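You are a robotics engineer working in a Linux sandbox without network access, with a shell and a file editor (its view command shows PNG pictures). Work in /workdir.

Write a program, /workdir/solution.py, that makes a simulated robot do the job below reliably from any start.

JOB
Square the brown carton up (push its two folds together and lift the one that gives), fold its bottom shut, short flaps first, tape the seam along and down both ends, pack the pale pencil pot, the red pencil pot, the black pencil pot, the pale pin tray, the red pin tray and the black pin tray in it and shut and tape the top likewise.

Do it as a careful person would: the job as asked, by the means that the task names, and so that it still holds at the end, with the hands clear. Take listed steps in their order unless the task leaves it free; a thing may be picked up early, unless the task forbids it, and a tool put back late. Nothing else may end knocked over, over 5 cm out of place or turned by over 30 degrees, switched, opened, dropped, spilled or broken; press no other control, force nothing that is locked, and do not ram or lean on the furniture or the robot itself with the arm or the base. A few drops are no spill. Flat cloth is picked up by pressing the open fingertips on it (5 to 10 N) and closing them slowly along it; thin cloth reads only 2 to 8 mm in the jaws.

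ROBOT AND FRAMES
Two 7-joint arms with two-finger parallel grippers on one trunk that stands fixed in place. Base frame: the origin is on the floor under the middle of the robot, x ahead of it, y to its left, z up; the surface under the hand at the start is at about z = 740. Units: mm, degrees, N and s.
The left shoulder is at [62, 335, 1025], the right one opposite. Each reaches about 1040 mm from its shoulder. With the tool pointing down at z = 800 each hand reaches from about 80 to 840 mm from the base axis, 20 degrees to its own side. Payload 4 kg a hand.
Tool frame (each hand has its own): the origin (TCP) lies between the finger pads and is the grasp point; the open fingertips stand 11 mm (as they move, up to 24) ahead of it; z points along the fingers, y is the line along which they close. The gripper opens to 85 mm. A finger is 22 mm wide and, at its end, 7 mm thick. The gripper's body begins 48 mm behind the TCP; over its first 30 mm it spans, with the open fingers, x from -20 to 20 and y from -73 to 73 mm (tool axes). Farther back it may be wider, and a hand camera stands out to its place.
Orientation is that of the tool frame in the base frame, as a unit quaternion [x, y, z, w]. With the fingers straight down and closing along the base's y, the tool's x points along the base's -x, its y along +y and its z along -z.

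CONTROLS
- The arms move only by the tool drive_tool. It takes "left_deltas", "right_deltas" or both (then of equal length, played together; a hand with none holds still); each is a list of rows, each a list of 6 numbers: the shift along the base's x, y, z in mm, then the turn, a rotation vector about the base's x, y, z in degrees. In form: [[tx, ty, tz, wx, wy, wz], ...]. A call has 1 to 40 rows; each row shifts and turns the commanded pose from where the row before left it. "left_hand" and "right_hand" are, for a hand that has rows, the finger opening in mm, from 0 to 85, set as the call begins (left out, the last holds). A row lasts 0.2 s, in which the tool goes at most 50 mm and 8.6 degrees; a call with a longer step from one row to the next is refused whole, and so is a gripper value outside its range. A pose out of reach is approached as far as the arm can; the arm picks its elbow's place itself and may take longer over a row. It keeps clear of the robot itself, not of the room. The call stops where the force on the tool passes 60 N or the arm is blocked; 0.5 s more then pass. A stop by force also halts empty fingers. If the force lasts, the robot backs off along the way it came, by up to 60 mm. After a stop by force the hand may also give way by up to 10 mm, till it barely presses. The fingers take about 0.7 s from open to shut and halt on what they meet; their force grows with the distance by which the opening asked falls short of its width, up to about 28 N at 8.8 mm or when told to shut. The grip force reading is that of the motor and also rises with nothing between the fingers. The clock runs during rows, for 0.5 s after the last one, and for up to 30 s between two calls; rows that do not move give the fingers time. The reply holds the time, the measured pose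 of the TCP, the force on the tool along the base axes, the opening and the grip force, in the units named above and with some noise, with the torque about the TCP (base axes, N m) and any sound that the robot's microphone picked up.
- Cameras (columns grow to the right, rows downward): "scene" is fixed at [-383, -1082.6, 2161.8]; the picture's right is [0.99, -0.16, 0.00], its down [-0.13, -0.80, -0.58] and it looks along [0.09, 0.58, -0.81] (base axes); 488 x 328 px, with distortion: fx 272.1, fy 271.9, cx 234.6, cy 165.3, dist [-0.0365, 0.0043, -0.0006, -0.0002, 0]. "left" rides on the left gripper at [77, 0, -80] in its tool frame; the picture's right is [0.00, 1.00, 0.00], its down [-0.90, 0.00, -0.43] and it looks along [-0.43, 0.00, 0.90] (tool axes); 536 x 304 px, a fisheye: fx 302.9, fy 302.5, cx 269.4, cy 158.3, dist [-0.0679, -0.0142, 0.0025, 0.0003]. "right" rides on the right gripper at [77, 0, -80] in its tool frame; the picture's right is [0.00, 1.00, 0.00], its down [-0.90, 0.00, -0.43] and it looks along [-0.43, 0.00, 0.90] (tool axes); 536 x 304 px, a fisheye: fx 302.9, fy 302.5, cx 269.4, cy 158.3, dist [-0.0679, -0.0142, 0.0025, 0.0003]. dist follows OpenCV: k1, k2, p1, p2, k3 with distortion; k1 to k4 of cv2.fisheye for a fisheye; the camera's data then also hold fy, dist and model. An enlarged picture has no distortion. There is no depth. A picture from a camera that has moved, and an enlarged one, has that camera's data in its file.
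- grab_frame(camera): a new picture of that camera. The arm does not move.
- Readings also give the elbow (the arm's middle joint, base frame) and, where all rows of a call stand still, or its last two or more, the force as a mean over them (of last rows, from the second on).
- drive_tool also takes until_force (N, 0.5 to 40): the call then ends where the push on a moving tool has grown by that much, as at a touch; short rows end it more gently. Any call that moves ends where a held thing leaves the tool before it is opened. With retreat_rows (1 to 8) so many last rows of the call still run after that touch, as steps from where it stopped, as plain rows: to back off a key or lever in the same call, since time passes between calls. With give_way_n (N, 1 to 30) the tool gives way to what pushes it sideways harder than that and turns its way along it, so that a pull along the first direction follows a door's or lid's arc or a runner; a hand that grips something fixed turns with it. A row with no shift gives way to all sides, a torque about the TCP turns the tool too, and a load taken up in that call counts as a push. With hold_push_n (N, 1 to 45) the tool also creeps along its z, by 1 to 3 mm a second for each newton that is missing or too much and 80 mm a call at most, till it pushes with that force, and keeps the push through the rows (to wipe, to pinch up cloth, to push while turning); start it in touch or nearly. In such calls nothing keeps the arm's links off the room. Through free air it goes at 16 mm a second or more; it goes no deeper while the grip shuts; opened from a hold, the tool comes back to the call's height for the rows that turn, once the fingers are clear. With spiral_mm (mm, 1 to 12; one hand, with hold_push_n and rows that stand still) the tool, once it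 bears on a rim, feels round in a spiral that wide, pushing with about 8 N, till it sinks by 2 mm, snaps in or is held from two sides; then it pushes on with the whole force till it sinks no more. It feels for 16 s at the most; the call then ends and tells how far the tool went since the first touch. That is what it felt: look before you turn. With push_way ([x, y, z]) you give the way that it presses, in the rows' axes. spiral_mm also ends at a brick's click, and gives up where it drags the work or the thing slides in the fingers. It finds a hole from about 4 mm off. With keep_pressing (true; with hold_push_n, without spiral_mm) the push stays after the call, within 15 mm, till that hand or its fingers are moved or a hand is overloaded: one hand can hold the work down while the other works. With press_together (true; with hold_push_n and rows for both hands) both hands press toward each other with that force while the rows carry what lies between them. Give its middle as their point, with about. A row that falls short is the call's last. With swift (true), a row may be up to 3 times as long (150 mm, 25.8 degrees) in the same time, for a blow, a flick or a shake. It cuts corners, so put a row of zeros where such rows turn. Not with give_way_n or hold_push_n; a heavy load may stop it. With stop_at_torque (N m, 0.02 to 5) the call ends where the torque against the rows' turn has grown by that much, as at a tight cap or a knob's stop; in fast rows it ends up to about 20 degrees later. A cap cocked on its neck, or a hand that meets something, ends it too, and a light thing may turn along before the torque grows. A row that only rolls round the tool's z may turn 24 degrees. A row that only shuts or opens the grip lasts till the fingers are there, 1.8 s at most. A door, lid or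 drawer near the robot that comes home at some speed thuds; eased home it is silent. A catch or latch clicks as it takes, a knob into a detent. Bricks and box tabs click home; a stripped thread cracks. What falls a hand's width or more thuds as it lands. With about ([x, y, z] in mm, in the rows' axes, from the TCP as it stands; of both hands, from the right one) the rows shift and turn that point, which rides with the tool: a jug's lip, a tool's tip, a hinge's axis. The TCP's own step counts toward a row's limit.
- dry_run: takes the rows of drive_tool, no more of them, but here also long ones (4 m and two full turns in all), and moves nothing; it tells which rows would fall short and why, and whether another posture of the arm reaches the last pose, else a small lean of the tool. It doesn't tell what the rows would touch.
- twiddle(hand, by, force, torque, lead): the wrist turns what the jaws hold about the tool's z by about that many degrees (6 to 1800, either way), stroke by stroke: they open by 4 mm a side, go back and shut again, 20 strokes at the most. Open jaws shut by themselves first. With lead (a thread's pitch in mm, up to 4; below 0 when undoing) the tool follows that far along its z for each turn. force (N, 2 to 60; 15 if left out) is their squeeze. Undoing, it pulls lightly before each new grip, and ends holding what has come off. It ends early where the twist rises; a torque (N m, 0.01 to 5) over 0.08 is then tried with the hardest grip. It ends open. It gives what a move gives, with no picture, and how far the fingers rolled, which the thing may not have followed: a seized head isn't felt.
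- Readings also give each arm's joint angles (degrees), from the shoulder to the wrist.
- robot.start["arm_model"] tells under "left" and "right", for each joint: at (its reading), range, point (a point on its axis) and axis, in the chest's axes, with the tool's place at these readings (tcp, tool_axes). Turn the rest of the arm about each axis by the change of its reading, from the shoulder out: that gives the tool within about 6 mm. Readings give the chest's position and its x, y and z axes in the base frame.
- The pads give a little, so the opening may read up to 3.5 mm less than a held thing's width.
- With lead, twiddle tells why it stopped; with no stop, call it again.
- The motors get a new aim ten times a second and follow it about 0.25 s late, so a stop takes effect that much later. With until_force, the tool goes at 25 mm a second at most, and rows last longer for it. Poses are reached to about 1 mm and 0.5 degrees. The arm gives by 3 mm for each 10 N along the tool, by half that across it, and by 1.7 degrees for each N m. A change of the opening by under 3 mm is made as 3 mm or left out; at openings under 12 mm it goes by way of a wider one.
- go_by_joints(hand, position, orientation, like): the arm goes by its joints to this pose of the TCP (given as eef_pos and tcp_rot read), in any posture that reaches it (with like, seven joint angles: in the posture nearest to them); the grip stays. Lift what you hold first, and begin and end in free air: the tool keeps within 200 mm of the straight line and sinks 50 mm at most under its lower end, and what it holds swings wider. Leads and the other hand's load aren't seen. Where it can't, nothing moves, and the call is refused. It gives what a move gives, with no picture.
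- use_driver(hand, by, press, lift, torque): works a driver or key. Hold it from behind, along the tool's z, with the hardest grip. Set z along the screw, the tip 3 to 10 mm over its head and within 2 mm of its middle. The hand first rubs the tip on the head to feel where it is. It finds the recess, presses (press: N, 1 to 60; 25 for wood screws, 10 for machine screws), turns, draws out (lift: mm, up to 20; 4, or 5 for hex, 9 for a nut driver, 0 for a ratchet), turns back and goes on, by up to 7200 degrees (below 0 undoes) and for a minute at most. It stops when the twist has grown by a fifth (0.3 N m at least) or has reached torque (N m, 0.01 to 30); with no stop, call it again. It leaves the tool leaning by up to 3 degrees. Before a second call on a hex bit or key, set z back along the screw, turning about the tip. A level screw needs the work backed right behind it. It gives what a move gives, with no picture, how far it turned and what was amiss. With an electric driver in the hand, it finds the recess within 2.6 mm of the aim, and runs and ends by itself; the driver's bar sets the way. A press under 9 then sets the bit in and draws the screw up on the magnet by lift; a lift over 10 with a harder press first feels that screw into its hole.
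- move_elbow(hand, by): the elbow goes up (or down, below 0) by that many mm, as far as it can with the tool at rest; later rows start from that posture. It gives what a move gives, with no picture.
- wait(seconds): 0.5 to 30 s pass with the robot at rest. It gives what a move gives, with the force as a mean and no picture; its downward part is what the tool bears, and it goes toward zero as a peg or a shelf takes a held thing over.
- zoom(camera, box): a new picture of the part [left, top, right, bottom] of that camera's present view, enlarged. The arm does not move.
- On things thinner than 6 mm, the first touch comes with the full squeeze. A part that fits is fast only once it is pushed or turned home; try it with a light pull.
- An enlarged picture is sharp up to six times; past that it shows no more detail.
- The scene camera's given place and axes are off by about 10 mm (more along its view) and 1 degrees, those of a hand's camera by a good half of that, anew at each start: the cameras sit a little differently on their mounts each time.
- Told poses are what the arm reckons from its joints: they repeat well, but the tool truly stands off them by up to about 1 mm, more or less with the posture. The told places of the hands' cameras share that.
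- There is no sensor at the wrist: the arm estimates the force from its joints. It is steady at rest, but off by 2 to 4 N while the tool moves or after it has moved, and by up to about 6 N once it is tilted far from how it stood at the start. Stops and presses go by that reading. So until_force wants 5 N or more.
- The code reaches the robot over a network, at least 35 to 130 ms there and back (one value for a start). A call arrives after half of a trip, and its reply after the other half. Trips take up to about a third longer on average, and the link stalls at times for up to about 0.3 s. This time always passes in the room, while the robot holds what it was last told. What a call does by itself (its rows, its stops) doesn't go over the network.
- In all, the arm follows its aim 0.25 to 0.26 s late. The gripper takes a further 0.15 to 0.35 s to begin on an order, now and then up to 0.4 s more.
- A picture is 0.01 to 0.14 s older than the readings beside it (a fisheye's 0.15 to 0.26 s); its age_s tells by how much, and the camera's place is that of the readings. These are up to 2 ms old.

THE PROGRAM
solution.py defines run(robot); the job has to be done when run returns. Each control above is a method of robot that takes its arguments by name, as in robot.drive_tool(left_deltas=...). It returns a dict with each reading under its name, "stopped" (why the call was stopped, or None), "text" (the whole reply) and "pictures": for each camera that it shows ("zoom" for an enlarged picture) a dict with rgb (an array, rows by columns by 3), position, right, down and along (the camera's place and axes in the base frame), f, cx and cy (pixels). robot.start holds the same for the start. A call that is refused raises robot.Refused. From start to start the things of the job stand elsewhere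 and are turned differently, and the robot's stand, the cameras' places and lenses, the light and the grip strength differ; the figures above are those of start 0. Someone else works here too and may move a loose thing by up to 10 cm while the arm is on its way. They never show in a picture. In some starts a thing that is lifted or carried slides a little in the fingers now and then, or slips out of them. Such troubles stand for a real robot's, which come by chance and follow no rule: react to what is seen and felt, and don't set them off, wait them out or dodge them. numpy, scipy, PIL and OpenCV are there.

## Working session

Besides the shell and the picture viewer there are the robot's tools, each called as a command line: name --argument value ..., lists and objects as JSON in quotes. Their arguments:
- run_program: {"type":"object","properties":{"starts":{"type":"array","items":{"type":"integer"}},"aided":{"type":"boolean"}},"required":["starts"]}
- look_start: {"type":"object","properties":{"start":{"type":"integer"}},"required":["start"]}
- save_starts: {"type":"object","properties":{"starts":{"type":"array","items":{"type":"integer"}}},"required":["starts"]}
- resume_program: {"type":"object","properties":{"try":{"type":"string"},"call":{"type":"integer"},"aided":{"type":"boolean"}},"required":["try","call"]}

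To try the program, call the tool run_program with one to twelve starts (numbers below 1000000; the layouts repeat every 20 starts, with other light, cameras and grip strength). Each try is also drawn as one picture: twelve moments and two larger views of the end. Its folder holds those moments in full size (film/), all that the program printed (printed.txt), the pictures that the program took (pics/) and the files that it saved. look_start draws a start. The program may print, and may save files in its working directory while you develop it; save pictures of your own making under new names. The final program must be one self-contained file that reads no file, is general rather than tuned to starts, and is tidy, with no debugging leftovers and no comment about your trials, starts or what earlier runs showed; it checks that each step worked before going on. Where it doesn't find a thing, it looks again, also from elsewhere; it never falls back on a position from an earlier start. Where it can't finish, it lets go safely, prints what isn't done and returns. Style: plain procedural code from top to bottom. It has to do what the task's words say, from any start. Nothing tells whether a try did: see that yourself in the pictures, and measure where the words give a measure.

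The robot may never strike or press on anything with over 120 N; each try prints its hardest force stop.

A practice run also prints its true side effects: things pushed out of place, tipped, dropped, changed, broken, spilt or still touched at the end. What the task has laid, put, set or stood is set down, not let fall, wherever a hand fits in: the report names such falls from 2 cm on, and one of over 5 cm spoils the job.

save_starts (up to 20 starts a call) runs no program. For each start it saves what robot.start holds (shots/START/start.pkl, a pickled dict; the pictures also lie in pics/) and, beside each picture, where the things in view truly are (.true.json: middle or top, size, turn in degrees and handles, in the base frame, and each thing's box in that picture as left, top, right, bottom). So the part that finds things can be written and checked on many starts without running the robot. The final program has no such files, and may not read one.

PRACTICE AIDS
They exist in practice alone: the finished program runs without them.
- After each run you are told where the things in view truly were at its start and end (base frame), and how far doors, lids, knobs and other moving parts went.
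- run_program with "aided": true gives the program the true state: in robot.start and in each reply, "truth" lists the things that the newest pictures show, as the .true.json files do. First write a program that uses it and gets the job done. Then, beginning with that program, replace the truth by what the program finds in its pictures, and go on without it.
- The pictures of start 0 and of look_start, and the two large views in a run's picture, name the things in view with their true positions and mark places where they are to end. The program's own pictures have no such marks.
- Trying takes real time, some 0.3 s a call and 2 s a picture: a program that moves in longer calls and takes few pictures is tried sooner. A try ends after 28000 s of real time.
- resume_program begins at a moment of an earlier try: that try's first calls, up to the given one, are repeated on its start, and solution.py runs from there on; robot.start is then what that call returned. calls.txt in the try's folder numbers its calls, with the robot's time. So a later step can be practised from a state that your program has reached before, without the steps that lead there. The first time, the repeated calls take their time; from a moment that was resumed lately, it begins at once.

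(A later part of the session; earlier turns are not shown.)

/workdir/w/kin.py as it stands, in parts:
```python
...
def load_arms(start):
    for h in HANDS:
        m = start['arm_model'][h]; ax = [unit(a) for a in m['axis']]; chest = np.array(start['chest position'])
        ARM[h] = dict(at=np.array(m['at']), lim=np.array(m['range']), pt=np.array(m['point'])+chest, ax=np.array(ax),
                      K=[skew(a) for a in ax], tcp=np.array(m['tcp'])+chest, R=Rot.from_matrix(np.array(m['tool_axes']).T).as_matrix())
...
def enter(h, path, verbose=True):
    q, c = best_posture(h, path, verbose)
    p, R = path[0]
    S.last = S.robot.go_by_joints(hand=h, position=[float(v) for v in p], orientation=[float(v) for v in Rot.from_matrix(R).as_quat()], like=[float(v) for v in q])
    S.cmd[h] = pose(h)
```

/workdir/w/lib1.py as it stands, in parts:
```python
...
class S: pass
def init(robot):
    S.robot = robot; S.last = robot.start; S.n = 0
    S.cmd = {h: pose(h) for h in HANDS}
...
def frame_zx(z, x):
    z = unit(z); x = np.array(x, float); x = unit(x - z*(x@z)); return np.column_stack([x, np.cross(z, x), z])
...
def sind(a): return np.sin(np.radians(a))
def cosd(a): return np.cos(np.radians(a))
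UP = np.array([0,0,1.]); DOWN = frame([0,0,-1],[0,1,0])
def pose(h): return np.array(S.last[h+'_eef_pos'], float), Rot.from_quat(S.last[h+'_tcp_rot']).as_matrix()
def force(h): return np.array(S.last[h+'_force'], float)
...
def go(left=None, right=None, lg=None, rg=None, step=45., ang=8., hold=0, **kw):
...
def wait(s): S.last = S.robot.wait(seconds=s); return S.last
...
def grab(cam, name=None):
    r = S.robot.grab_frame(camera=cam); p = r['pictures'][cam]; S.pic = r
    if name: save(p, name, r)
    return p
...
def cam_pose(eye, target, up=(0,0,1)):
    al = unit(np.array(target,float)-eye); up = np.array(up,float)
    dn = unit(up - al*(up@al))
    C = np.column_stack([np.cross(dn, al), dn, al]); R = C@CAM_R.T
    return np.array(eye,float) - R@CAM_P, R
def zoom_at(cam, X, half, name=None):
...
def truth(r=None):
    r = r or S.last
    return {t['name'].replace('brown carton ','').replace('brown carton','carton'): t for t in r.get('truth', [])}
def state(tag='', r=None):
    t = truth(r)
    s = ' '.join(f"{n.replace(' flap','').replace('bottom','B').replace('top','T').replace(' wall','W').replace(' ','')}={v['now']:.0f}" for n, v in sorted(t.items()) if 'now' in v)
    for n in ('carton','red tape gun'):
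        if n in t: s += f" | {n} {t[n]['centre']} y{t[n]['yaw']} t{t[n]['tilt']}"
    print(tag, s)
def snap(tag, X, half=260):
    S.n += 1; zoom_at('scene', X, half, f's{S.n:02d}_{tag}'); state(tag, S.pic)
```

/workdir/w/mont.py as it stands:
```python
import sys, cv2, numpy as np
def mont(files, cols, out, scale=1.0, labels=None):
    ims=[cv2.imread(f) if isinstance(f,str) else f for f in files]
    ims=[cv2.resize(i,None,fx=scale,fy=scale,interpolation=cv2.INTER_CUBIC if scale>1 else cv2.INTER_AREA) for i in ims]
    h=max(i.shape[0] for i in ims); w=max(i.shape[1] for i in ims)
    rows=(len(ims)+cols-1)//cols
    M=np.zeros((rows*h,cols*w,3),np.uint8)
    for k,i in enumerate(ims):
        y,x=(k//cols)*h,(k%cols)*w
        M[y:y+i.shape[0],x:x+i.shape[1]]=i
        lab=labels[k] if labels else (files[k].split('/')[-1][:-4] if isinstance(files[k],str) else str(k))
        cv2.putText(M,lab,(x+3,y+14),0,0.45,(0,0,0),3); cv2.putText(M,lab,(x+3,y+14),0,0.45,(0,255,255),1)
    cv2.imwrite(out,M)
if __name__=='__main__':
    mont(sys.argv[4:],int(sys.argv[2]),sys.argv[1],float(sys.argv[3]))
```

run_program --starts '[3]' --aided true

```text
start 3: the program ran to its end; ended at 41 s after 15 calls; force stops 0; side effects: carton right is still touched; carton left is still touched; picture: runs/006_start3/film.png
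truly, at the start (base frame, mm): brown carton middle [373.0, -155.0, 742.0], turned -90.0 degrees; pale pencil pot middle [572.0, 179.0, 775.0], turned -32.0 degrees; brown carton inside top [331.0, -155.0, 823.0], turned -90.0 degrees; red pencil pot middle [383.0, 103.0, 775.0], turned -168.0 degrees; black pencil pot middle [235.0, 185.0, 775.0], turned 3.0 degrees; pale pin tray middle [545.0, -47.0, 757.0], turned -80.0 degrees; red pin tray middle [345.0, 256.0, 757.0], turned 152.0 degrees; black pin tray middle [581.0, 64.0, 757.0], turned 144.0 degrees; leaflet middle [707.0, -235.0, 873.0], turned -90.0 degrees; brown carton front top flap middle [462.0, -155.0, 742.0], turned to 0.0 degrees (shut 90.0, open 0.0); brown carton left top flap middle [458.0, -125.0, 748.0], turned to 0.0 degrees (shut 90.0, open 0.0); brown carton back top flap middle [462.0, -315.0, 751.0], turned to 0.0 degrees (shut 90.0, open 0.0); brown carton left wall middle [373.0, -125.0, 748.0], turned to 2.0 degrees (shut 90.0, open 0.0); brown carton back wall middle [373.0, -315.0, 751.0], turned to 178.0 degrees (shut 90.0, open 0.0); brown carton left bottom flap middle [288.0, -125.0, 748.0], turned to 0.0 degrees (shut 90.0, open 0.0); brown carton front bottom flap middle [284.0, -155.0, 742.0], turned to 0.0 degrees (shut 90.0, open 0.0)
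truly, at the end (base frame, mm): brown carton middle [376.0, -89.0, 787.0], turned -90.0 degrees; pale pencil pot middle [572.0, 179.0, 775.0], turned -32.0 degrees; brown carton inside top [333.0, -55.0, 862.0], turned -90.0 degrees; red pencil pot middle [383.0, 103.0, 775.0], turned -168.0 degrees; black pencil pot middle [235.0, 185.0, 775.0], turned 3.0 degrees; pale pin tray middle [545.0, -47.0, 757.0], turned -80.0 degrees; red pin tray middle [345.0, 256.0, 757.0], turned 152.0 degrees; black pin tray middle [581.0, 64.0, 757.0], turned 144.0 degrees; brown carton left wall middle [376.0, -59.0, 781.0], turned to 2.1 degrees (shut 90.0, open 0.0); brown carton right wall middle [377.0, -261.0, 870.0], turned to 2.0 degrees (shut 90.0, open 0.0); brown carton left top flap middle [460.0, -59.0, 781.0], turned to 0.0 degrees (shut 90.0, open 0.0); brown carton left bottom flap middle [291.0, -60.0, 781.0], turned to 0.0 degrees (shut 90.0, open 0.0); brown carton back wall middle [377.0, -230.0, 863.0], turned to 178.0 degrees (shut 90.0, open 0.0); brown carton right bottom flap middle [292.0, -261.0, 869.0], turned to -0.0 degrees (shut 90.0, open 0.0); brown carton right top flap middle [462.0, -260.0, 869.0], turned to -0.0 degrees (shut 90.0, open 0.0); brown carton front top flap middle [465.0, -89.0, 787.0], turned to 0.0 degrees (shut 90.0, open 0.0)
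truly, parts that move: brown carton front top flap turns from 90 (shut) to 0 (open) degrees: 0 at the start, 0 to 0 on the way, 0 at the end; brown carton left top flap turns from 90 (shut) to 0 (open) degrees: 0 at the start, 0 to 0 on the way, 0 at the end; brown carton back top flap turns from 90 (shut) to 0 (open) degrees: 0 at the start, 0 to 0 on the way, 0 at the end; brown carton left wall turns from 90 (shut) to 0 (open) degrees: 2 at the start, 2 to 2.1 on the way, 2.1 at the end; brown carton back wall turns from 90 (shut) to 0 (open) degrees: 178 at the start, 178 to 178 on the way, 178 at the end; brown carton left bottom flap turns from 90 (shut) to 0 (open) degrees: 0 at the start, 0 to 0 on the way, 0 at the end; brown carton front bottom flap turns from 90 (shut) to 0 (open) degrees: 0 at the start, 0 to 0 on the way, 0 at the end; brown carton back bottom flap turns from 90 (shut) to 0 (open) degrees: 0 at the start, 0 to 0 on the way, 0 at the end
left in t 28.9 stopped None
    l [373.2, -30.5, 762.7] err [ 0.2 -0.4 -0.5] 0.1 F [-0.4, -1.0, -0.8] gap 50.4 0.1 [19, 52, -43, 103, -130, -40, 0]
right in t 31.6 stopped stopped in row 11 (right hand): the force on the tool changed by as much as was asked; the commanded pose now lies on the row's line, as far along as the tool got
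    l [373.5, -28.5, 762.6] err [ 0.5  1.6 -0.6] 0.1 F [-1.1, 2.1, -0.4] gap 50.4 0.1 [19, 52, -43, 103, -130, -40, 0]
    r [372.7, -435.7, 762.6] err [0. 0. 0.] 0.0 F [1.0, -2.4, 0.1] gap 50.4 0.2 [-41, 38, -19, 124, 7, 23, -71]
[-3.5  0.5  1. ] [375.9  -0.3   2.1]
touch backB=0 backW=178 frontT=0 leftB=0 leftT=0 leftW=2 rightB=-0 | carton [373.0, -152.0, 742.0] y-90.0 t0 | red tape gun [392.0, -571.0, 769.0] y10.0 t0
arc 6 t 33.9 stopped None
    l [373.6, -27.2, 762.4] err [ 0.6  2.9 -0.8] 0.1 F [-1.1, 2.7, -0.5] gap 50.4 0.5 [19, 52, -43, 103, -130, -40, 0]
    r [372.7, -433.7, 779.0] err [-0.3 -1.9 -0.2] 0.2 F [0.2, -4.6, -0.1] gap 50.4 0.5 [-41, 35, -20, 123, 6, 26, -71]
arc6 backW=178 frontT=0 leftB=0 leftT=0 leftW=2 rightB=-0 rightW=2 | carton [373.0, -150.0, 746.0] y-90.0 t2 | red tape gun [392.0, -571.0, 769.0] y10.0 t0
arc 15 t 36.3 stopped None
    l [373.7, -25.9, 762.2] err [ 0.7  4.2 -1. ] 0.2 F [-1.2, 4.6, 0.2] gap 50.4 0.3 [19, 52, -43, 103, -130, -40, 0]
    r [373.0, -430.3, 803.8] err [ 0.  -3.  -0.1] 0.3 F [-0.3, -8.0, 0.4] gap 50.4 0.2 [-42, 31, -21, 123, 4, 30, -70]
arc15 backW=178 frontT=0 leftB=0 leftT=0 leftW=2 rightB=-0 rightW=2 | carton [374.0, -148.0, 754.0] y-90.0 t6 | red tape gun [392.0, -571.0, 769.0] y10.0 t0
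arc 40 t 38.6 stopped None
    l [374.6, -16.7, 762.2] err [ 1.6 13.4 -1. ] 1.3 F [0.5, 19.3, 5.2] gap 50.4 0.0 [19, 51, -43, 103, -130, -41, 1]
    r [374.8, -407.2, 868.8] err [  1.8 -11.9   3.5] 1.0 F [1.3, -24.1, 5.2] gap 50.8 1.0 [-41, 22, -24, 121, 0, 41, -72]
arc40 backW=178 frontT=0 leftB=0 leftT=0 leftW=2 rightB=-0 rightT=-0 rightW=2 | carton [375.0, -136.0, 772.0] y-90.0 t16
arc 70 t 41.0 stopped None
    l [375.2, 22.7, 763.0] err [ 2.2 52.8 -0.2] 8.2 F [1.1, 29.7, 8.6] gap 51.3 1.3 [18, 51, -43, 104, -130, -48, 1]
    r [375.6, -345.9, 920.4] err [  2.6 -18.5   7.6] 1.4 F [1.7, -38.1, 15.8] gap 51.9 6.8 [-35, 14, -29, 119, -2, 49, -81]
arc70 backW=178 frontT=0 leftB=0 leftT=0 leftW=2 rightB=-0 rightT=-0 rightW=2 | carton [376.0, -89.0, 787.0] y-90.0 t25
```

```bash
cd /workdir; cat > w/e2.py <<'E'
def run(robot):
    init(robot); load_arms(robot.start)
    c = truth()['carton']; yaw = c['yaw']
    u = np.array([cosd(yaw), sind(yaw), 0]); v = np.cross(UP, u)
    O = np.array(c['centre'])-110*u; O[2] = 740
    C = O+150*u+80*UP
    def P(a, b, z): return O+a*u+b*v+z*UP
    def tip(p, R, off=(-11,0,22.3)): return (p-R@np.array(off,float), R)
    def RL(t): return frame_zx(-UP*cosd(t)+u*sind(t), -u)
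    def RR(t): return frame_zx(-UP*cosd(t)-u*sind(t), u)
    enter('left', [tip(P(-10,0,250),RL(5)), tip(P(-10,0,0),RL(5)), tip(P(40,0,0),RL(60))], False)
    enter('right', [tip(P(392,0,250),RR(10)), tip(P(392,0,0),RR(10)), tip(P(200,0,160),RR(10))], False)
    go(left=tip(P(-12,0,15),RL(6)), right=tip(P(392,0,15),RR(10)), lg=50, rg=50, hold=2)
    go(left=tip(P(-12,0,2.5),RL(6)), right=tip(P(392,0,9.5),RR(10)), hold=2)
    def tipat(h): p, R = pose(h); q = p+R@np.array([-11,0,22.3])-O; return np.array([q@u, q@v, q[2]])
    for s in (0,2,4,6,8,10,12,14,16,20):
        go(left=tip(P(s,0,2.5),RL(6)), right=tip(P(380-s,0,9.5),RR(10)), step=3, hold=2)
        print(s, tipat('left'), tipat('right'), force('left'), force('right'))
        snap(f'sq{s}', C)
E
cat w/lib1.py w/kin.py w/e2.py > solution.py
```

```text
(no output)
```

resume_program --try "006_start3" --call 0 --aided true

```text
refused: call: 1 to 15 in that try
```

run_program --starts '[3]' --aided true

```text
start 3: the program ran to its end; ended at 43 s after 24 calls; force stops 0; side effects: carton is still touched; carton back is still touched; carton left is still touched; picture: runs/007_start3/film.png
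truly, at the start (base frame, mm): brown carton middle [373.0, -155.0, 742.0], turned -90.0 degrees; pale pencil pot middle [572.0, 179.0, 775.0], turned -32.0 degrees; brown carton inside top [331.0, -155.0, 823.0], turned -90.0 degrees; red pencil pot middle [383.0, 103.0, 775.0], turned -168.0 degrees; black pencil pot middle [235.0, 185.0, 775.0], turned 3.0 degrees; pale pin tray middle [545.0, -47.0, 757.0], turned -80.0 degrees; red pin tray middle [345.0, 256.0, 757.0], turned 152.0 degrees; black pin tray middle [581.0, 64.0, 757.0], turned 144.0 degrees; leaflet middle [707.0, -235.0, 873.0], turned -90.0 degrees; brown carton front top flap middle [462.0, -155.0, 742.0], turned to 0.0 degrees (shut 90.0, open 0.0); brown carton left top flap middle [458.0, -125.0, 748.0], turned to 0.0 degrees (shut 90.0, open 0.0); brown carton back top flap middle [462.0, -315.0, 751.0], turned to 0.0 degrees (shut 90.0, open 0.0); brown carton left wall middle [373.0, -125.0, 748.0], turned to 2.0 degrees (shut 90.0, open 0.0); brown carton back wall middle [373.0, -315.0, 751.0], turned to 178.0 degrees (shut 90.0, open 0.0); brown carton left bottom flap middle [288.0, -125.0, 748.0], turned to 0.0 degrees (shut 90.0, open 0.0); brown carton front bottom flap middle [284.0, -155.0, 742.0], turned to 0.0 degrees (shut 90.0, open 0.0)
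truly, at the end (base frame, mm): brown carton middle [375.0, -154.0, 742.0], turned -90.0 degrees; pale pencil pot middle [572.0, 179.0, 775.0], turned -32.0 degrees; brown carton inside top [333.0, -154.0, 823.0], turned -90.0 degrees; red pencil pot middle [383.0, 103.0, 775.0], turned -168.0 degrees; black pencil pot middle [235.0, 185.0, 775.0], turned 3.0 degrees; pale pin tray middle [545.0, -47.0, 757.0], turned -80.0 degrees; red pin tray middle [345.0, 256.0, 757.0], turned 152.0 degrees; black pin tray middle [581.0, 64.0, 757.0], turned 144.0 degrees; brown carton left wall middle [375.0, -124.0, 749.0], turned to 2.7 degrees (shut 90.0, open 0.0); brown carton right wall middle [376.0, -344.0, 745.0], turned to 2.6 degrees (shut 90.0, open 0.0); brown carton back wall middle [376.0, -314.0, 753.0], turned to 177.4 degrees (shut 90.0, open 0.0); brown carton left top flap middle [460.0, -124.0, 749.0], turned to 0.0 degrees (shut 90.0, open 0.0); brown carton left bottom flap middle [290.0, -124.0, 749.0], turned to 0.0 degrees (shut 90.0, open 0.0); brown carton right top flap middle [461.0, -344.0, 745.0], turned to -0.0 degrees (shut 90.0, open 0.0); brown carton right bottom flap middle [291.0, -344.0, 745.0], turned to -0.0 degrees (shut 90.0, open 0.0); red tape gun middle [392.0, -571.0, 769.0], turned 10.0 degrees
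truly, parts that move: brown carton front top flap turns from 90 (shut) to 0 (open) degrees: 0 at the start, 0 to 0 on the way, 0 at the end; brown carton left top flap turns from 90 (shut) to 0 (open) degrees: 0 at the start, 0 to 0 on the way, 0 at the end; brown carton back top flap turns from 90 (shut) to 0 (open) degrees: 0 at the start, 0 to 0 on the way, 0 at the end; brown carton left wall turns from 90 (shut) to 0 (open) degrees: 2 at the start, 2 to 2.7 on the way, 2.7 at the end; brown carton back wall turns from 90 (shut) to 0 (open) degrees: 178 at the start, 177.4 to 178 on the way, 177.4 at the end; brown carton left bottom flap turns from 90 (shut) to 0 (open) degrees: 0 at the start, 0 to 0 on the way, 0 at the end; brown carton front bottom flap turns from 90 (shut) to 0 (open) degrees: 0 at the start, 0 to 0 on the way, 0 at the end; brown carton back bottom flap turns from 90 (shut) to 0 (open) degrees: 0 at the start, 0 to 0 on the way, 0 at the end
0 [-0.5 -0.1  2.4] [380.9   0.5   9.8] [-1.5 -1.   0.4] [ 0.9 -0.9 -0.3]
sq0 backT=0 backW=178 frontB=0 frontT=0 leftB=0 leftT=0 leftW=2 | carton [373.0, -155.0, 742.0] y-90.0 t0 | red tape gun [392.0, -571.0, 769.0] y10.0 t0
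2 [0.3 0.4 2.7] [379.8   0.8   9.6] [-0.5  2.9  1.7] [ 0.5 -4.  -0.9]
sq2 backT=0 backW=178 frontB=0 frontT=0 leftB=0 leftT=0 leftW=2 | carton [373.0, -155.0, 742.0] y-90.0 t0 | red tape gun [392.0, -571.0, 769.0] y10.0 t0
4 [0.4 0.7 2.6] [379.9   1.3  10.3] [0.4 7.4 1.8] [ 0.7 -8.7  0.1]
sq4 backT=0 backW=178 frontB=0 frontT=0 leftB=0 leftT=0 leftW=2 | carton [374.0, -155.0, 742.0] y-90.0 t0 | red tape gun [392.0, -571.0, 769.0] y10.0 t0
6 [0.5 0.8 2.6] [379.8   1.2  10.7] [0.3 9.4 2.6] [ -0.1 -11.7   0.2]
sq6 backT=0 backW=178 frontB=0 frontT=0 leftB=0 leftT=0 leftW=2 | carton [374.0, -155.0, 742.0] y-90.0 t0 | red tape gun [392.0, -571.0, 769.0] y10.0 t0
8 [0.4 0.8 2.5] [379.6   1.8  10.6] [ 0.  12.4  3.9] [  0.2 -14.9  -0.7]
sq8 backT=0 backW=178 frontB=0 frontT=0 leftB=0 leftT=0 leftW=2 | carton [374.0, -155.0, 742.0] y-90.0 t0 | red tape gun [392.0, -571.0, 769.0] y10.0 t0
10 [0.2 0.8 2.5] [379.2   2.3  10.3] [-0.4 15.3  5. ] [  0.7 -19.1  -0.6]
sq10 backT=0 backW=178 frontB=0 frontT=0 leftB=0 leftT=0 leftW=2 | carton [374.0, -155.0, 742.0] y-90.0 t0 | red tape gun [392.0, -571.0, 769.0] y10.0 t0
12 [0.2 0.9 2.4] [379.2   2.2  10.7] [-0.7 18.   6. ] [  0.6 -20.9  -0.5]
sq12 backT=0 backW=178 frontB=0 frontT=0 leftB=0 leftT=0 leftW=2 | carton [374.0, -155.0, 742.0] y-90.0 t0 | red tape gun [392.0, -571.0, 769.0] y10.0 t0
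14 [0.2 1.  2.3] [379.4   2.5  11.3] [-1.1 21.6  7.2] [  0.6 -24.4  -0.2]
sq14 backT=0 backW=178 frontB=0 frontT=0 leftB=0 leftT=0 leftW=2 | carton [374.0, -155.0, 742.0] y-90.0 t0 | red tape gun [392.0, -571.0, 769.0] y10.0 t0
16 [0.  1.1 2.1] [379.2   2.7  11.2] [-1.7 24.6  8.2] [  0.4 -28.9  -0.5]
sq16 backT=0 backW=178 frontB=0 frontT=0 leftB=0 leftT=0 leftW=2 | carton [374.0, -155.0, 742.0] y-90.0 t0 | red tape gun [392.0, -571.0, 769.0] y10.0 t0
20 [-0.7  2.1  2. ] [378.    3.9  11.6] [-1.3 27.9  9.4] [  0.9 -34.    0. ]
sq20 backT=0 backW=177 frontB=0 frontT=0 leftB=0 leftT=0 leftW=3 | carton [375.0, -154.0, 742.0] y-90.0 t0 | red tape gun [392.0, -571.0, 769.0] y10.0 t0
```

```bash
cd /workdir; sed -i "s/{v\['now'\]:.0f}/{v['now']:.1f}/" w/lib1.py; cat runs/007_start3/calls.txt | head -6; cat > w/e2.py <<'E'
def run(robot):
    init(robot); load_arms(pickle.load(open('/workdir/shots/3/start.pkl','rb')) if 'arm_model' not in robot.start else robot.start)
    print(list(robot.start.keys()))
    u = np.array([0,-1.,0]); v = np.cross(UP, u)
    O = np.array([373,-45,740.])
    C = O+150*u+80*UP
    def P(a, b, z): return O+a*u+b*v+z*UP
    def tip(p, R, off=(-11,0,22.3)): return (p-R@np.array(off,float), R)
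    def RL(t): return frame_zx(-UP*cosd(t)+u*sind(t), -u)
    def RR(t): return frame_zx(-UP*cosd(t)-u*sind(t), u)
    def tipat(h): p, R = pose(h); q = p+R@np.array([-11,0,22.3])-O; return np.array([q@u, q@v, q[2]])
    grab('scene'); S.scene = S.pic['pictures']['scene']
    for s in (4,8,12,16):
        go(left=tip(P(s,0,2.5),RL(6)), right=tip(P(380-s,0,8.7),RR(10)), step=3, hold=2)
        print(s, tipat('left'), tipat('right'), force('left'), force('right'))
        go(right=tip(P(380-s,0,14),RR(10)), step=3, hold=2)
        print(s, tipat('left'), tipat('right'), force('left'), force('right'))
        snap(f'sq{s}', C)
        go(right=tip(P(380-s,0,8.7),RR(10)), step=3)
        go(left=tip(P(-1,0,2.5),RL(6)), right=tip(P(382,0,8.7),RR(10)), step=3, hold=2)
        snap(f'rel{s}', C)
E
cat w/lib1.py w/kin.py w/e2.py > solution.py
```

```text
1 13.2 s go_by_joints
2 24.6 s go_by_joints
3 26.8 s drive_tool
4 28.0 s drive_tool
5 29.8 s drive_tool
6 29.9 s zoom
```

resume_program --try "007_start3" --call 4 --aided true

```text
start 3: the program ran to its end; ended at 55 s after 25 calls; force stops 0; side effects: none; picture: runs/008_start3/film.png
truly, at the start (base frame, mm): brown carton middle [373.0, -155.0, 742.0], turned -90.0 degrees; pale pencil pot middle [572.0, 179.0, 775.0], turned -32.0 degrees; brown carton inside top [331.0, -155.0, 823.0], turned -90.0 degrees; red pencil pot middle [383.0, 103.0, 775.0], turned -168.0 degrees; black pencil pot middle [235.0, 185.0, 775.0], turned 3.0 degrees; pale pin tray middle [545.0, -47.0, 757.0], turned -80.0 degrees; red pin tray middle [345.0, 256.0, 757.0], turned 152.0 degrees; black pin tray middle [581.0, 64.0, 757.0], turned 144.0 degrees; leaflet middle [707.0, -235.0, 873.0], turned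 -90.0 degrees; brown carton front top flap middle [462.0, -155.0, 742.0], turned to 0.0 degrees (shut 90.0, open 0.0); brown carton left top flap middle [458.0, -125.0, 748.0], turned to 0.0 degrees (shut 90.0, open 0.0); brown carton back top flap middle [462.0, -315.0, 751.0], turned to 0.0 degrees (shut 90.0, open 0.0); brown carton left wall middle [373.0, -125.0, 748.0], turned to 2.0 degrees (shut 90.0, open 0.0); brown carton back wall middle [373.0, -315.0, 751.0], turned to 178.0 degrees (shut 90.0, open 0.0); brown carton left bottom flap middle [288.0, -125.0, 748.0], turned to 0.0 degrees (shut 90.0, open 0.0); brown carton front bottom flap middle [284.0, -155.0, 742.0], turned to 0.0 degrees (shut 90.0, open 0.0)
truly, at the end (base frame, mm): brown carton middle [373.0, -155.0, 742.0], turned -90.0 degrees; pale pencil pot middle [572.0, 179.0, 775.0], turned -32.0 degrees; brown carton inside top [331.0, -155.0, 824.0], turned -90.0 degrees; red pencil pot middle [383.0, 103.0, 775.0], turned -168.0 degrees; black pencil pot middle [235.0, 185.0, 775.0], turned 3.0 degrees; pale pin tray middle [545.0, -47.0, 757.0], turned -80.0 degrees; red pin tray middle [345.0, 256.0, 757.0], turned 152.0 degrees; black pin tray middle [581.0, 64.0, 757.0], turned 144.0 degrees; brown carton left wall middle [373.0, -125.0, 748.0], turned to 2.0 degrees (shut 90.0, open 0.0); brown carton right wall middle [373.0, -346.0, 745.0], turned to 2.0 degrees (shut 90.0, open 0.0); brown carton back wall middle [373.0, -315.0, 751.0], turned to 178.0 degrees (shut 90.0, open 0.0); brown carton left bottom flap middle [288.0, -125.0, 748.0], turned to 0.0 degrees (shut 90.0, open 0.0); brown carton left top flap middle [458.0, -125.0, 748.0], turned to 0.0 degrees (shut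 90.0, open 0.0); brown carton right top flap middle [458.0, -345.0, 745.0], turned to -0.0 degrees (shut 90.0, open 0.0); brown carton right bottom flap middle [288.0, -345.0, 745.0], turned to -0.0 degrees (shut 90.0, open 0.0); red tape gun middle [392.0, -571.0, 769.0], turned 10.0 degrees
truly, parts that move: brown carton front top flap turns from 90 (shut) to 0 (open) degrees: 0 at the start, 0 to 0 on the way, 0 at the end; brown carton left top flap turns from 90 (shut) to 0 (open) degrees: 0 at the start, 0 to 0 on the way, 0 at the end; brown carton back top flap turns from 90 (shut) to 0 (open) degrees: 0 at the start, 0 to 0 on the way, 0 at the end; brown carton left wall turns from 90 (shut) to 0 (open) degrees: 2 at the start, 2 to 4.2 on the way, 2 at the end; brown carton back wall turns from 90 (shut) to 0 (open) degrees: 178 at the start, 175.8 to 178 on the way, 178 at the end; brown carton left bottom flap turns from 90 (shut) to 0 (open) degrees: 0 at the start, 0 to 0 on the way, 0 at the end; brown carton front bottom flap turns from 90 (shut) to 0 (open) degrees: 0 at the start, 0 to 0 on the way, 0 at the end; brown carton back bottom flap turns from 90 (shut) to 0 (open) degrees: 0 at the start, 0 to 0 on the way, 0 at the end
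['stopped', 'text', 'time', 'left_eef_pos', 'left_tcp_rot', 'left_force', 'left_mean force', 'left_wrist_torque', 'left_finger_gap', 'left_grasp_force', 'left_joint angles', 'left_elbow', 'right_eef_pos', 'right_tcp_rot', 'right_force', 'right_mean force', 'right_wrist_torque', 'right_finger_gap', 'right_grasp_force', 'right_joint angles', 'right_elbow', "left joints allow a turn about the tool's z of", "right joints allow a turn about the tool's z of", 'chest position', 'chest axes', 'truth', 'pictures', 'arm_model']
4 [0.1 0.9 2.1] [379.5   0.3   8.8] [0.5 6.3 0.4] [ 1.  -8.1 -1. ]
4 [0.1 0.9 2.1] [379.2   0.2  13.9] [0.4 6.4 0.5] [ 0.6 -6.5 -0.3]
sq4 backW=178.0 frontB=0.0 frontT=0.0 leftB=0.0 leftT=0.0 leftW=2.0 rightB=-0.0 | carton [373.0, -155.0, 743.0] y-90.0 t1 | red tape gun [392.0, -571.0, 769.0] y10.0 t0
rel4 backT=0.0 backW=178.0 frontB=0.0 frontT=0.0 leftB=0.0 leftT=0.0 leftW=2.0 | carton [373.0, -155.0, 742.0] y-90.0 t0 | red tape gun [392.0, -571.0, 769.0] y10.0 t0
8 [-0.2  1.3  2.1] [378.9   1.6   9.6] [-0.7 11.2  2.7] [  0.2 -14.8  -1.8]
8 [-0.3  1.3  2.1] [378.6   1.5  14.5] [-0.7 11.4  2.8] [ -0.2 -13.5  -0.7]
sq8 backW=175.8 frontB=0.0 frontT=0.0 leftB=0.0 leftT=0.0 leftW=4.2 rightB=-0.0 | carton [374.0, -155.0, 742.0] y-90.0 t0 | red tape gun [392.0, -571.0, 769.0] y10.0 t0
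rel8 backT=0.0 backW=178.0 frontB=0.0 frontT=0.0 leftB=0.0 leftT=0.0 leftW=2.0 | carton [373.0, -155.0, 742.0] y-90.0 t0 | red tape gun [392.0, -571.0, 769.0] y10.0 t0
12 [-0.1  1.3  2.1] [378.9   2.    9.9] [-0.9 18.9  5.1] [  0.2 -22.9  -0.4]
12 [-0.3  1.3  2.1] [378.7   2.1  14.8] [-1.  20.4  5.6] [ -0.4 -21.8   0.2]
sq12 backT=0.0 backW=175.8 frontT=0.0 leftB=0.0 leftT=0.0 leftW=4.2 rightB=-0.0 | carton [374.0, -155.0, 742.0] y-90.0 t0 | red tape gun [392.0, -571.0, 769.0] y10.0 t0
rel12 backB=0.0 backT=0.0 backW=178.0 frontT=0.0 leftB=0.0 leftT=0.0 leftW=2.0 | carton [372.0, -155.0, 742.0] y-90.0 t0 | red tape gun [392.0, -571.0, 769.0] y10.0 t0
16 [-0.2  1.9  1.8] [378.6   2.4  10.1] [-2.5 25.9  8.5] [ -0.4 -28.1   0.1]
16 [-0.2  1.9  1.9] [378.1   2.6  15. ] [-2.4 26.1  8.8] [ -0.9 -27.4   0. ]
sq16 backB=0.0 backW=175.9 frontT=0.0 leftB=0.0 leftT=0.0 leftW=4.1 rightB=-0.0 | carton [374.0, -154.0, 742.0] y-90.0 t0 | red tape gun [392.0, -571.0, 769.0] y10.0 t0
rel16 backT=0.0 backW=178.0 frontB=0.0 frontT=0.0 leftB=0.0 leftT=0.0 leftW=2.0 | carton [373.0, -155.0, 742.0] y-90.0 t0 | red tape gun [392.0, -571.0, 769.0] y10.0 t0
```

```bash
cd /workdir; cat > w/e2.py <<'E'
def run(robot):
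    init(robot); load_arms(robot.start)
    u = np.array([0,-1.,0]); v = np.cross(UP, u)
    O = np.array([373,-45,740.])
    C = O+150*u+80*UP
    def P(a, b, z): return O+a*u+b*v+z*UP
    def tip(p, R, off=(-11,0,22.3)): return (p-R@np.array(off,float), R)
    def RL(t): return frame_zx(-UP*cosd(t)+u*sind(t), -u)
    def RR(t): return frame_zx(-UP*cosd(t)-u*sind(t), u)
    def tipat(h): p, R = pose(h); q = p+R@np.array([-11,0,22.3])-O; return np.array([q@u, q@v, q[2]])
    def rep(tag): print(tag, tipat('left'), tipat('right'), force('left'), force('right')); snap(tag, C)
    grab('scene'); S.scene = S.pic['pictures']['scene']
    go(left=tip(P(10,0,2.5),RL(6)), right=tip(P(370,0,8.7),RR(10)), step=3, hold=1)
    def poses(t):
        s = np.interp(t, [2,10,25,60], [10,8,3,2])
        shift = np.interp(t, [15,60], [0,50])
        tl = np.interp(t, [15,80], [6,55]); tr = np.interp(t, [30,90,130], [10,-25,-35])
        over = np.interp(t, [25,60], [0,8])
        L = tip(P(s+shift-22*sind(tl-6)*cosd(tl),0,2.5), RL(tl))
        Rr = tip(P(220+160*cosd(t)-s+shift,0,3.1+160*sind(t)), RR(tr), (-11,0,22.3-over))
        return L, Rr
    def arc(t0, t1):
        ps = [poses(t) for t in np.linspace(t0, t1, int(abs(t1-t0)/3)+2)]
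        go(left=[p[0] for p in ps], right=[p[1] for p in ps], hold=1)
    t0 = 2
    for t1 in (15, 40, 65, 90):
        arc(t0, t1); rep(f'arc{t1}'); t0 = t1
    for t1 in (90, 110, 125):
        arc(t0, t1); rep(f'arc{t1}')
        arc(t1, 45); rep(f'back{t1}'); wait(5); rep('wait'); t0 = 45
E
cat w/lib1.py w/kin.py w/e2.py > solution.py
```

```text
(no output)
```

resume_program --try "007_start3" --call 4 --aided true

```text
start 3: the program ran to its end; ended at 90 s after 28 calls; force stops 0; side effects: carton back is still touched; picture: runs/009_start3/film.png
truly, at the start (base frame, mm): brown carton middle [373.0, -155.0, 742.0], turned -90.0 degrees; pale pencil pot middle [572.0, 179.0, 775.0], turned -32.0 degrees; brown carton inside top [331.0, -155.0, 823.0], turned -90.0 degrees; red pencil pot middle [383.0, 103.0, 775.0], turned -168.0 degrees; black pencil pot middle [235.0, 185.0, 775.0], turned 3.0 degrees; pale pin tray middle [545.0, -47.0, 757.0], turned -80.0 degrees; red pin tray middle [345.0, 256.0, 757.0], turned 152.0 degrees; black pin tray middle [581.0, 64.0, 757.0], turned 144.0 degrees; leaflet middle [707.0, -235.0, 873.0], turned -90.0 degrees; brown carton front top flap middle [462.0, -155.0, 742.0], turned to 0.0 degrees (shut 90.0, open 0.0); brown carton left top flap middle [458.0, -125.0, 748.0], turned to 0.0 degrees (shut 90.0, open 0.0); brown carton back top flap middle [462.0, -315.0, 751.0], turned to 0.0 degrees (shut 90.0, open 0.0); brown carton left wall middle [373.0, -125.0, 748.0], turned to 2.0 degrees (shut 90.0, open 0.0); brown carton back wall middle [373.0, -315.0, 751.0], turned to 178.0 degrees (shut 90.0, open 0.0); brown carton left bottom flap middle [288.0, -125.0, 748.0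], turned to 0.0 degrees (shut 90.0, open 0.0); brown carton front bottom flap middle [284.0, -155.0, 742.0], turned to 0.0 degrees (shut 90.0, open 0.0)
truly, at the end (base frame, mm): brown carton middle [370.0, -196.0, 742.0], turned -90.0 degrees; pale pencil pot middle [572.0, 179.0, 775.0], turned -32.0 degrees; brown carton inside top [327.0, -196.0, 823.0], turned -90.0 degrees; red pencil pot middle [381.0, 109.0, 775.0], turned -175.0 degrees; black pencil pot middle [235.0, 185.0, 775.0], turned 3.0 degrees; pale pin tray middle [545.0, -47.0, 757.0], turned -80.0 degrees; red pin tray middle [345.0, 256.0, 757.0], turned 152.0 degrees; black pin tray middle [581.0, 64.0, 757.0], turned 144.0 degrees; brown carton left wall middle [370.0, -145.0, 798.0], turned to 41.3 degrees (shut 90.0, open 0.0); brown carton right wall middle [370.0, -367.0, 795.0], turned to 41.3 degrees (shut 90.0, open 0.0); brown carton back wall middle [370.0, -316.0, 851.0], turned to 138.7 degrees (shut 90.0, open 0.0); brown carton left top flap middle [455.0, -145.0, 798.0], turned to 0.0 degrees (shut 90.0, open 0.0); brown carton right top flap middle [455.0, -367.0, 795.0], turned to -0.0 degrees (shut 90.0, open 0.0); brown carton left bottom flap middle [285.0, -145.0, 798.0], turned to 0.0 degrees (shut 90.0, open 0.0); brown carton right bottom flap middle [285.0, -367.0, 795.0], turned to -0.0 degrees (shut 90.0, open 0.0); brown carton back top flap middle [458.0, -316.0, 851.0], turned to 0.1 degrees (shut 90.0, open 0.0)
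truly, parts that move: brown carton front top flap turns from 90 (shut) to 0 (open) degrees: 0 at the start, 0 to 0 on the way, 0 at the end; brown carton left top flap turns from 90 (shut) to 0 (open) degrees: 0 at the start, 0 to 0 on the way, 0 at the end; brown carton back top flap turns from 90 (shut) to 0 (open) degrees: 0 at the start, 0 to 0.1 on the way, 0.1 at the end; brown carton left wall turns from 90 (shut) to 0 (open) degrees: 2 at the start, 2 to 135 on the way, 41.3 at the end; brown carton back wall turns from 90 (shut) to 0 (open) degrees: 178 at the start, 45 to 178 on the way, 138.7 at the end; brown carton left bottom flap turns from 90 (shut) to 0 (open) degrees: 0 at the start, 0 to 0 on the way, 0 at the end; brown carton front bottom flap turns from 90 (shut) to 0 (open) degrees: 0 at the start, 0 to 0 on the way, 0 at the end; brown carton back bottom flap turns from 90 (shut) to 0 (open) degrees: 0 at the start, 0 to 0 on the way, 0 at the end
c40 backB=0.0 backW=146.3 leftB=0.0 leftT=0.0 leftW=33.7 rightB=-0.0 rightT=-0.0 rightW=33.7 | carton [374.0, -173.0, 749.0] y-90.0 t1
arc65 [39.1  1.5 12.2] [338.   -0.  141.8] [-3.5 10.7 20.1] [ 2.3 -4.7  1.7]
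arc65 backT=0.0 backW=117.3 leftB=0.0 leftT=0.0 leftW=62.7 rightB=-0.0 rightT=-0.0 rightW=62.7 | carton [372.0, -191.0, 748.0] y-90.0 t3
arc90 [40.6  5.6 21.9] [297.6  -0.4 157.6] [-1.4  0.1 -4.4] [ 0.8 -3.5  0.6]
arc90 backT=0.0 backW=96.9 leftB=0.0 leftT=0.0 leftW=83.1 rightB=-0.0 rightT=-0.0 rightW=83.1 | carton [372.0, -196.0, 753.0] y-90.0 t6
arc90 [51.7  4.1 32.9] [270.4   0.8 161.1] [ 2.1  8.1 43.6] [-0.8 -2.7 14.9]
arc90 backT=0.0 backW=81.1 leftB=0.0 leftT=0.0 leftW=99.0 rightB=-0.0 rightT=-0.0 rightW=98.9 | carton [372.0, -205.0, 758.0] y-89.0 t8
back90 [34.1  1.4 10.4] [365.8   0.7 113.3] [-0.1 -2.8  8.5] [ 1.4 -6.1  3.9]
back90 backT=0.1 backW=135.3 leftB=0.0 leftT=0.0 leftW=44.7 rightB=-0.0 rightT=-0.0 rightW=44.7 | carton [371.0, -186.0, 742.0] y-89.0 t0
wait [34.   1.5 10.3] [365.7   0.6 113.3] [-0.4 -3.   8.7] [ 1.5 -5.8  3.8]
wait backT=0.1 backW=135.4 leftB=0.0 leftT=0.0 leftW=44.6 rightB=-0.0 rightT=-0.0 rightW=44.6 | carton [371.0, -186.0, 742.0] y-89.0 t0
arc110 [53.2  5.6 33.8] [216.6   0.7 148. ] [ 2.8 -1.3 35.6] [ 1.8 -0.8  4.4]
arc110 backT=0.1 backW=60.0 leftB=0.0 leftT=0.0 leftW=120.0 rightB=-0.0 rightT=-0.0 rightW=120.0 | carton [372.0, -216.0, 752.0] y-90.0 t5
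back110 [34.   1.4 10.1] [365.7   1.  112.7] [ 1.  -2.4  6.2] [ 1.1 -5.2  3.6]
back110 backT=0.1 backW=135.5 leftB=0.0 leftT=0.0 leftW=44.5 rightB=-0.0 rightT=-0.0 rightW=44.5 | carton [370.0, -186.0, 742.0] y-90.0 t0
wait [33.9  1.4 10.1] [365.6   0.8 112.7] [ 0.9 -2.3  6.2] [ 0.8 -5.   3.3]
wait backT=0.1 backW=135.6 leftB=0.0 leftT=0.0 leftW=44.5 rightB=-0.0 rightT=-0.0 rightW=44.4 | carton [370.0, -186.0, 742.0] y-90.0 t0
arc125 [48.1  6.  31.8] [188.9  -0.8 133.5] [-1.2  7.9 40.3] [  0.5 -15.4  16.9]
arc125 backT=0.1 backW=45.0 leftB=0.0 leftT=0.0 leftW=135.0 rightB=-0.0 rightT=-0.0 rightW=135.0 | carton [368.0, -223.0, 757.0] y-90.0 t8
back125 [36.   0.  10.4] [363.4   0.3 111.8] [-0.3 -6.   7.4] [ 0.7 -1.2  2.1]
back125 backT=0.1 backW=138.7 leftB=0.0 leftT=0.0 leftW=41.3 rightB=-0.0 rightT=-0.0 rightW=41.3 | carton [370.0, -196.0, 742.0] y-90.0 t0
wait [36.  -0.  10.4] [363.6   0.3 111.8] [-0.6 -6.1  7.4] [ 0.6 -1.3  1.9]
wait backT=0.1 backW=138.7 leftB=0.0 leftT=0.0 leftW=41.3 rightB=-0.0 rightT=-0.0 rightW=41.3 | carton [370.0, -196.0, 742.0] y-90.0 t0
```

```bash
cd /workdir/runs/009_start3; python3 /workdir/w/mont.py /workdir/w/m.png 3 1.0 s02*.png s04*.png s05*.png s06*.png s08*.png s12*.png
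```

```text
(no output)
```

View /workdir/w/m.png

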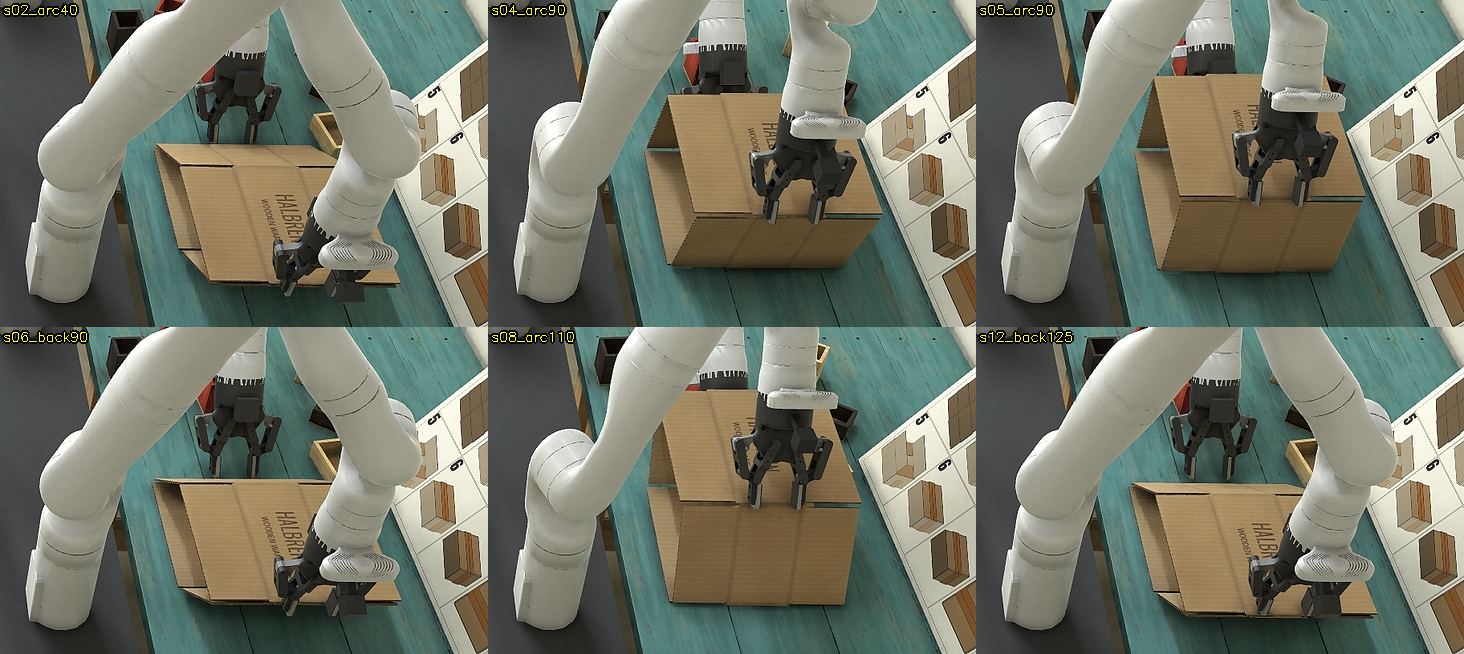

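```bash
cd /workdir; cat runs/009_start3/calls.txt | tr '\n' ';'; cat > w/e2.py <<'E'
def run(robot):
    init(robot); load_arms(robot.start)
    u = np.array([0,-1.,0]); v = np.cross(UP, u)
    O = np.array([373,-45,740.])
    C = O+150*u+80*UP
    grab('scene'); S.scene = S.pic['pictures']['scene']
    p, R = pose('right')
    go(right=[(p+30*UP+10*u, R),(p+150*UP+30*u, R)]); snap('rel', C)
    wait(10); snap('rel', C)
    wait(30); snap('rel', C)
    p, R = pose('left')
    go(left=[(p+30*UP-10*u, R), (p+300*UP-50*u, R)])
    X = np.array([450,150,1100.])
    enter('right', [cam_pose(X+[0,-450,80], X+[0,0,80])])
    enter('left', [(X, frame_zx(-UP,[1,0,0]))])
    go(lg=85, hold=4)
    zoom_at('right', X+[0,0,120], 190, 'h1')
    go(left=(X, frame_zx(-UP,[0,-1,0])))
    zoom_at('right', X+[0,0,120], 190, 'h2')
    zoom_at('right', X+[0,0,40], 90, 'h3')
    go(lg=0, hold=4)
    zoom_at('right', X+[0,0,40], 90, 'h4')
    go(left=(X, frame_zx(-UP,[1,0,0])))
    zoom_at('right', X+[0,0,40], 90, 'h5')
    go(left=(X, frame_zx(-UP,[0,1,0])), lg=40)
    zoom_at('right', X+[0,0,40], 90, 'h6')
E
cat w/lib1.py w/kin.py w/e2.py > solution.py
```

```text
1 13.2 s go_by_joints;2 24.6 s go_by_joints;3 26.8 s drive_tool;4 28.0 s drive_tool;5 28.1 s grab_frame;6 30.5 s drive_tool;7 32.6 s drive_tool;8 32.7 s zoom;9 35.5 s drive_tool;10 35.6 s zoom;11 39.2 s drive_tool;12 39.3 s zoom;13 41.6 s drive_tool;14 41.8 s zoom;15 44.0 s drive_tool;16 44.1 s zoom;17 48.5 s drive_tool;18 48.6 s zoom;19 54.2 s wait;20 54.3 s zoom;21 59.8 s drive_tool;22 59.9 s zoom;23 65.3 s drive_tool;24 65.5 s zoom;25 71.1 s wait;26 71.2 s zoom;27 77.6 s drive_tool;28 77.8 s zoom;29 84.2 s drive_tool;30 84.3 s zoom;31 90.0 s wait;32 90.1 s zoom;
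```

resume_program --try "009_start3" --call 18 --aided true

```text
start 3: the program ran to its end; ended at 128 s after 21 calls; force stops 0; side effects: none; picture: runs/010_start3/film.png
truly, at the start (base frame, mm): brown carton middle [373.0, -155.0, 742.0], turned -90.0 degrees; pale pencil pot middle [572.0, 179.0, 775.0], turned -32.0 degrees; brown carton inside top [331.0, -155.0, 823.0], turned -90.0 degrees; red pencil pot middle [383.0, 103.0, 775.0], turned -168.0 degrees; black pencil pot middle [235.0, 185.0, 775.0], turned 3.0 degrees; pale pin tray middle [545.0, -47.0, 757.0], turned -80.0 degrees; red pin tray middle [345.0, 256.0, 757.0], turned 152.0 degrees; black pin tray middle [581.0, 64.0, 757.0], turned 144.0 degrees; leaflet middle [707.0, -235.0, 873.0], turned -90.0 degrees; brown carton front top flap middle [462.0, -155.0, 742.0], turned to 0.0 degrees (shut 90.0, open 0.0); brown carton left top flap middle [458.0, -125.0, 748.0], turned to 0.0 degrees (shut 90.0, open 0.0); brown carton back top flap middle [462.0, -315.0, 751.0], turned to 0.0 degrees (shut 90.0, open 0.0); brown carton left wall middle [373.0, -125.0, 748.0], turned to 2.0 degrees (shut 90.0, open 0.0); brown carton back wall middle [373.0, -315.0, 751.0], turned to 178.0 degrees (shut 90.0, open 0.0); brown carton left bottom flap middle [288.0, -125.0, 748.0], turned to 0.0 degrees (shut 90.0, open 0.0); brown carton front bottom flap middle [284.0, -155.0, 742.0], turned to 0.0 degrees (shut 90.0, open 0.0)
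truly, at the end (base frame, mm): brown carton middle [371.0, -186.0, 742.0], turned -90.0 degrees; pale pencil pot middle [572.0, 179.0, 775.0], turned -32.0 degrees; brown carton inside top [329.0, -186.0, 823.0], turned -90.0 degrees; red pencil pot middle [381.0, 114.0, 775.0], turned -177.0 degrees; black pencil pot middle [235.0, 185.0, 775.0], turned 3.0 degrees; pale pin tray middle [545.0, -47.0, 757.0], turned -80.0 degrees; red pin tray middle [345.0, 256.0, 757.0], turned 152.0 degrees; black pin tray middle [581.0, 64.0, 757.0], turned 144.0 degrees; brown carton back top flap middle [461.0, -312.0, 843.0], turned to 0.1 degrees (shut 90.0, open 0.0); brown carton back wall middle [372.0, -313.0, 843.0], turned to 142.4 degrees (shut 90.0, open 0.0); brown carton left top flap middle [456.0, -138.0, 794.0], turned to 0.0 degrees (shut 90.0, open 0.0); brown carton back bottom flap middle [283.0, -313.0, 843.0], turned to 0.1 degrees (shut 90.0, open 0.0); brown carton left wall middle [371.0, -138.0, 794.0], turned to 37.6 degrees (shut 90.0, open 0.0)
truly, parts that move: brown carton front top flap turns from 90 (shut) to 0 (open) degrees: 0 at the start, 0 to 0.1 on the way, 0.1 at the end; brown carton left top flap turns from 90 (shut) to 0 (open) degrees: 0 at the start, 0 to 0 on the way, 0 at the end; brown carton back top flap turns from 90 (shut) to 0 (open) degrees: 0 at the start, 0 to 0.1 on the way, 0.1 at the end; brown carton left wall turns from 90 (shut) to 0 (open) degrees: 2 at the start, 2 to 99 on the way, 37.6 at the end; brown carton back wall turns from 90 (shut) to 0 (open) degrees: 178 at the start, 81.1 to 178 on the way, 142.4 at the end; brown carton left bottom flap turns from 90 (shut) to 0 (open) degrees: 0 at the start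, 0 to 0 on the way, 0 at the end; brown carton front bottom flap turns from 90 (shut) to 0 (open) degrees: 0 at the start, 0 to 0.1 on the way, 0 at the end; brown carton back bottom flap turns from 90 (shut) to 0 (open) degrees: 0 at the start, 0 to 0.1 on the way, 0.1 at the end
rel backB=0.1 backT=0.1 backW=142.4 frontB=0.0 frontT=0.1 leftB=0.0 leftT=0.0 leftW=37.6 | carton [371.0, -186.0, 742.0] y-90.0 t0
rel backB=0.1 backT=0.1 backW=142.4 frontB=0.0 frontT=0.1 leftB=0.0 leftT=0.0 leftW=37.6 | carton [371.0, -186.0, 742.0] y-90.0 t0
rel backB=0.1 backT=0.1 backW=142.4 frontB=0.0 frontT=0.1 leftB=0.0 leftT=0.0 leftW=37.6 | carton [371.0, -186.0, 742.0] y-90.0 t0
  posture right cost 0.1 [-42  18 -30  88 126 -93 107] [-42  18 -30  88 126 -93 107] max [ 42  18  30  88 126  93 107]
  posture left cost 0.1 [ 30  15   7  77  -2  86 -22] [ 30  15   7  77  -2  86 -22] max [30 15  7 77  2 86 22]
```

```bash
cd /workdir/runs/010_start3; python3 /workdir/w/mont.py /workdir/w/m.png 3 1.0 h?.png; cd /workdir; cat > w/e2.py <<'E'
def run(robot):
    init(robot); load_arms(robot.start)
    u = np.array([0,-1.,0]); v = np.cross(UP, u)
    O = np.array([373,-45,740.])
    C = O+150*u+80*UP
    grab('scene'); S.scene = S.pic['pictures']['scene']; state('held', S.pic)
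    p, R = pose('right')
    go(right=[(p+10*UP+5*u, R),(p+30*UP+10*u, R),(p+150*UP+30*u, R)], step=5); snap('rel', C)
    wait(10); snap('rel', C)
    wait(30); snap('rel', C)
E
cat w/lib1.py w/kin.py w/e2.py > solution.py
```

```text
(no output)
```

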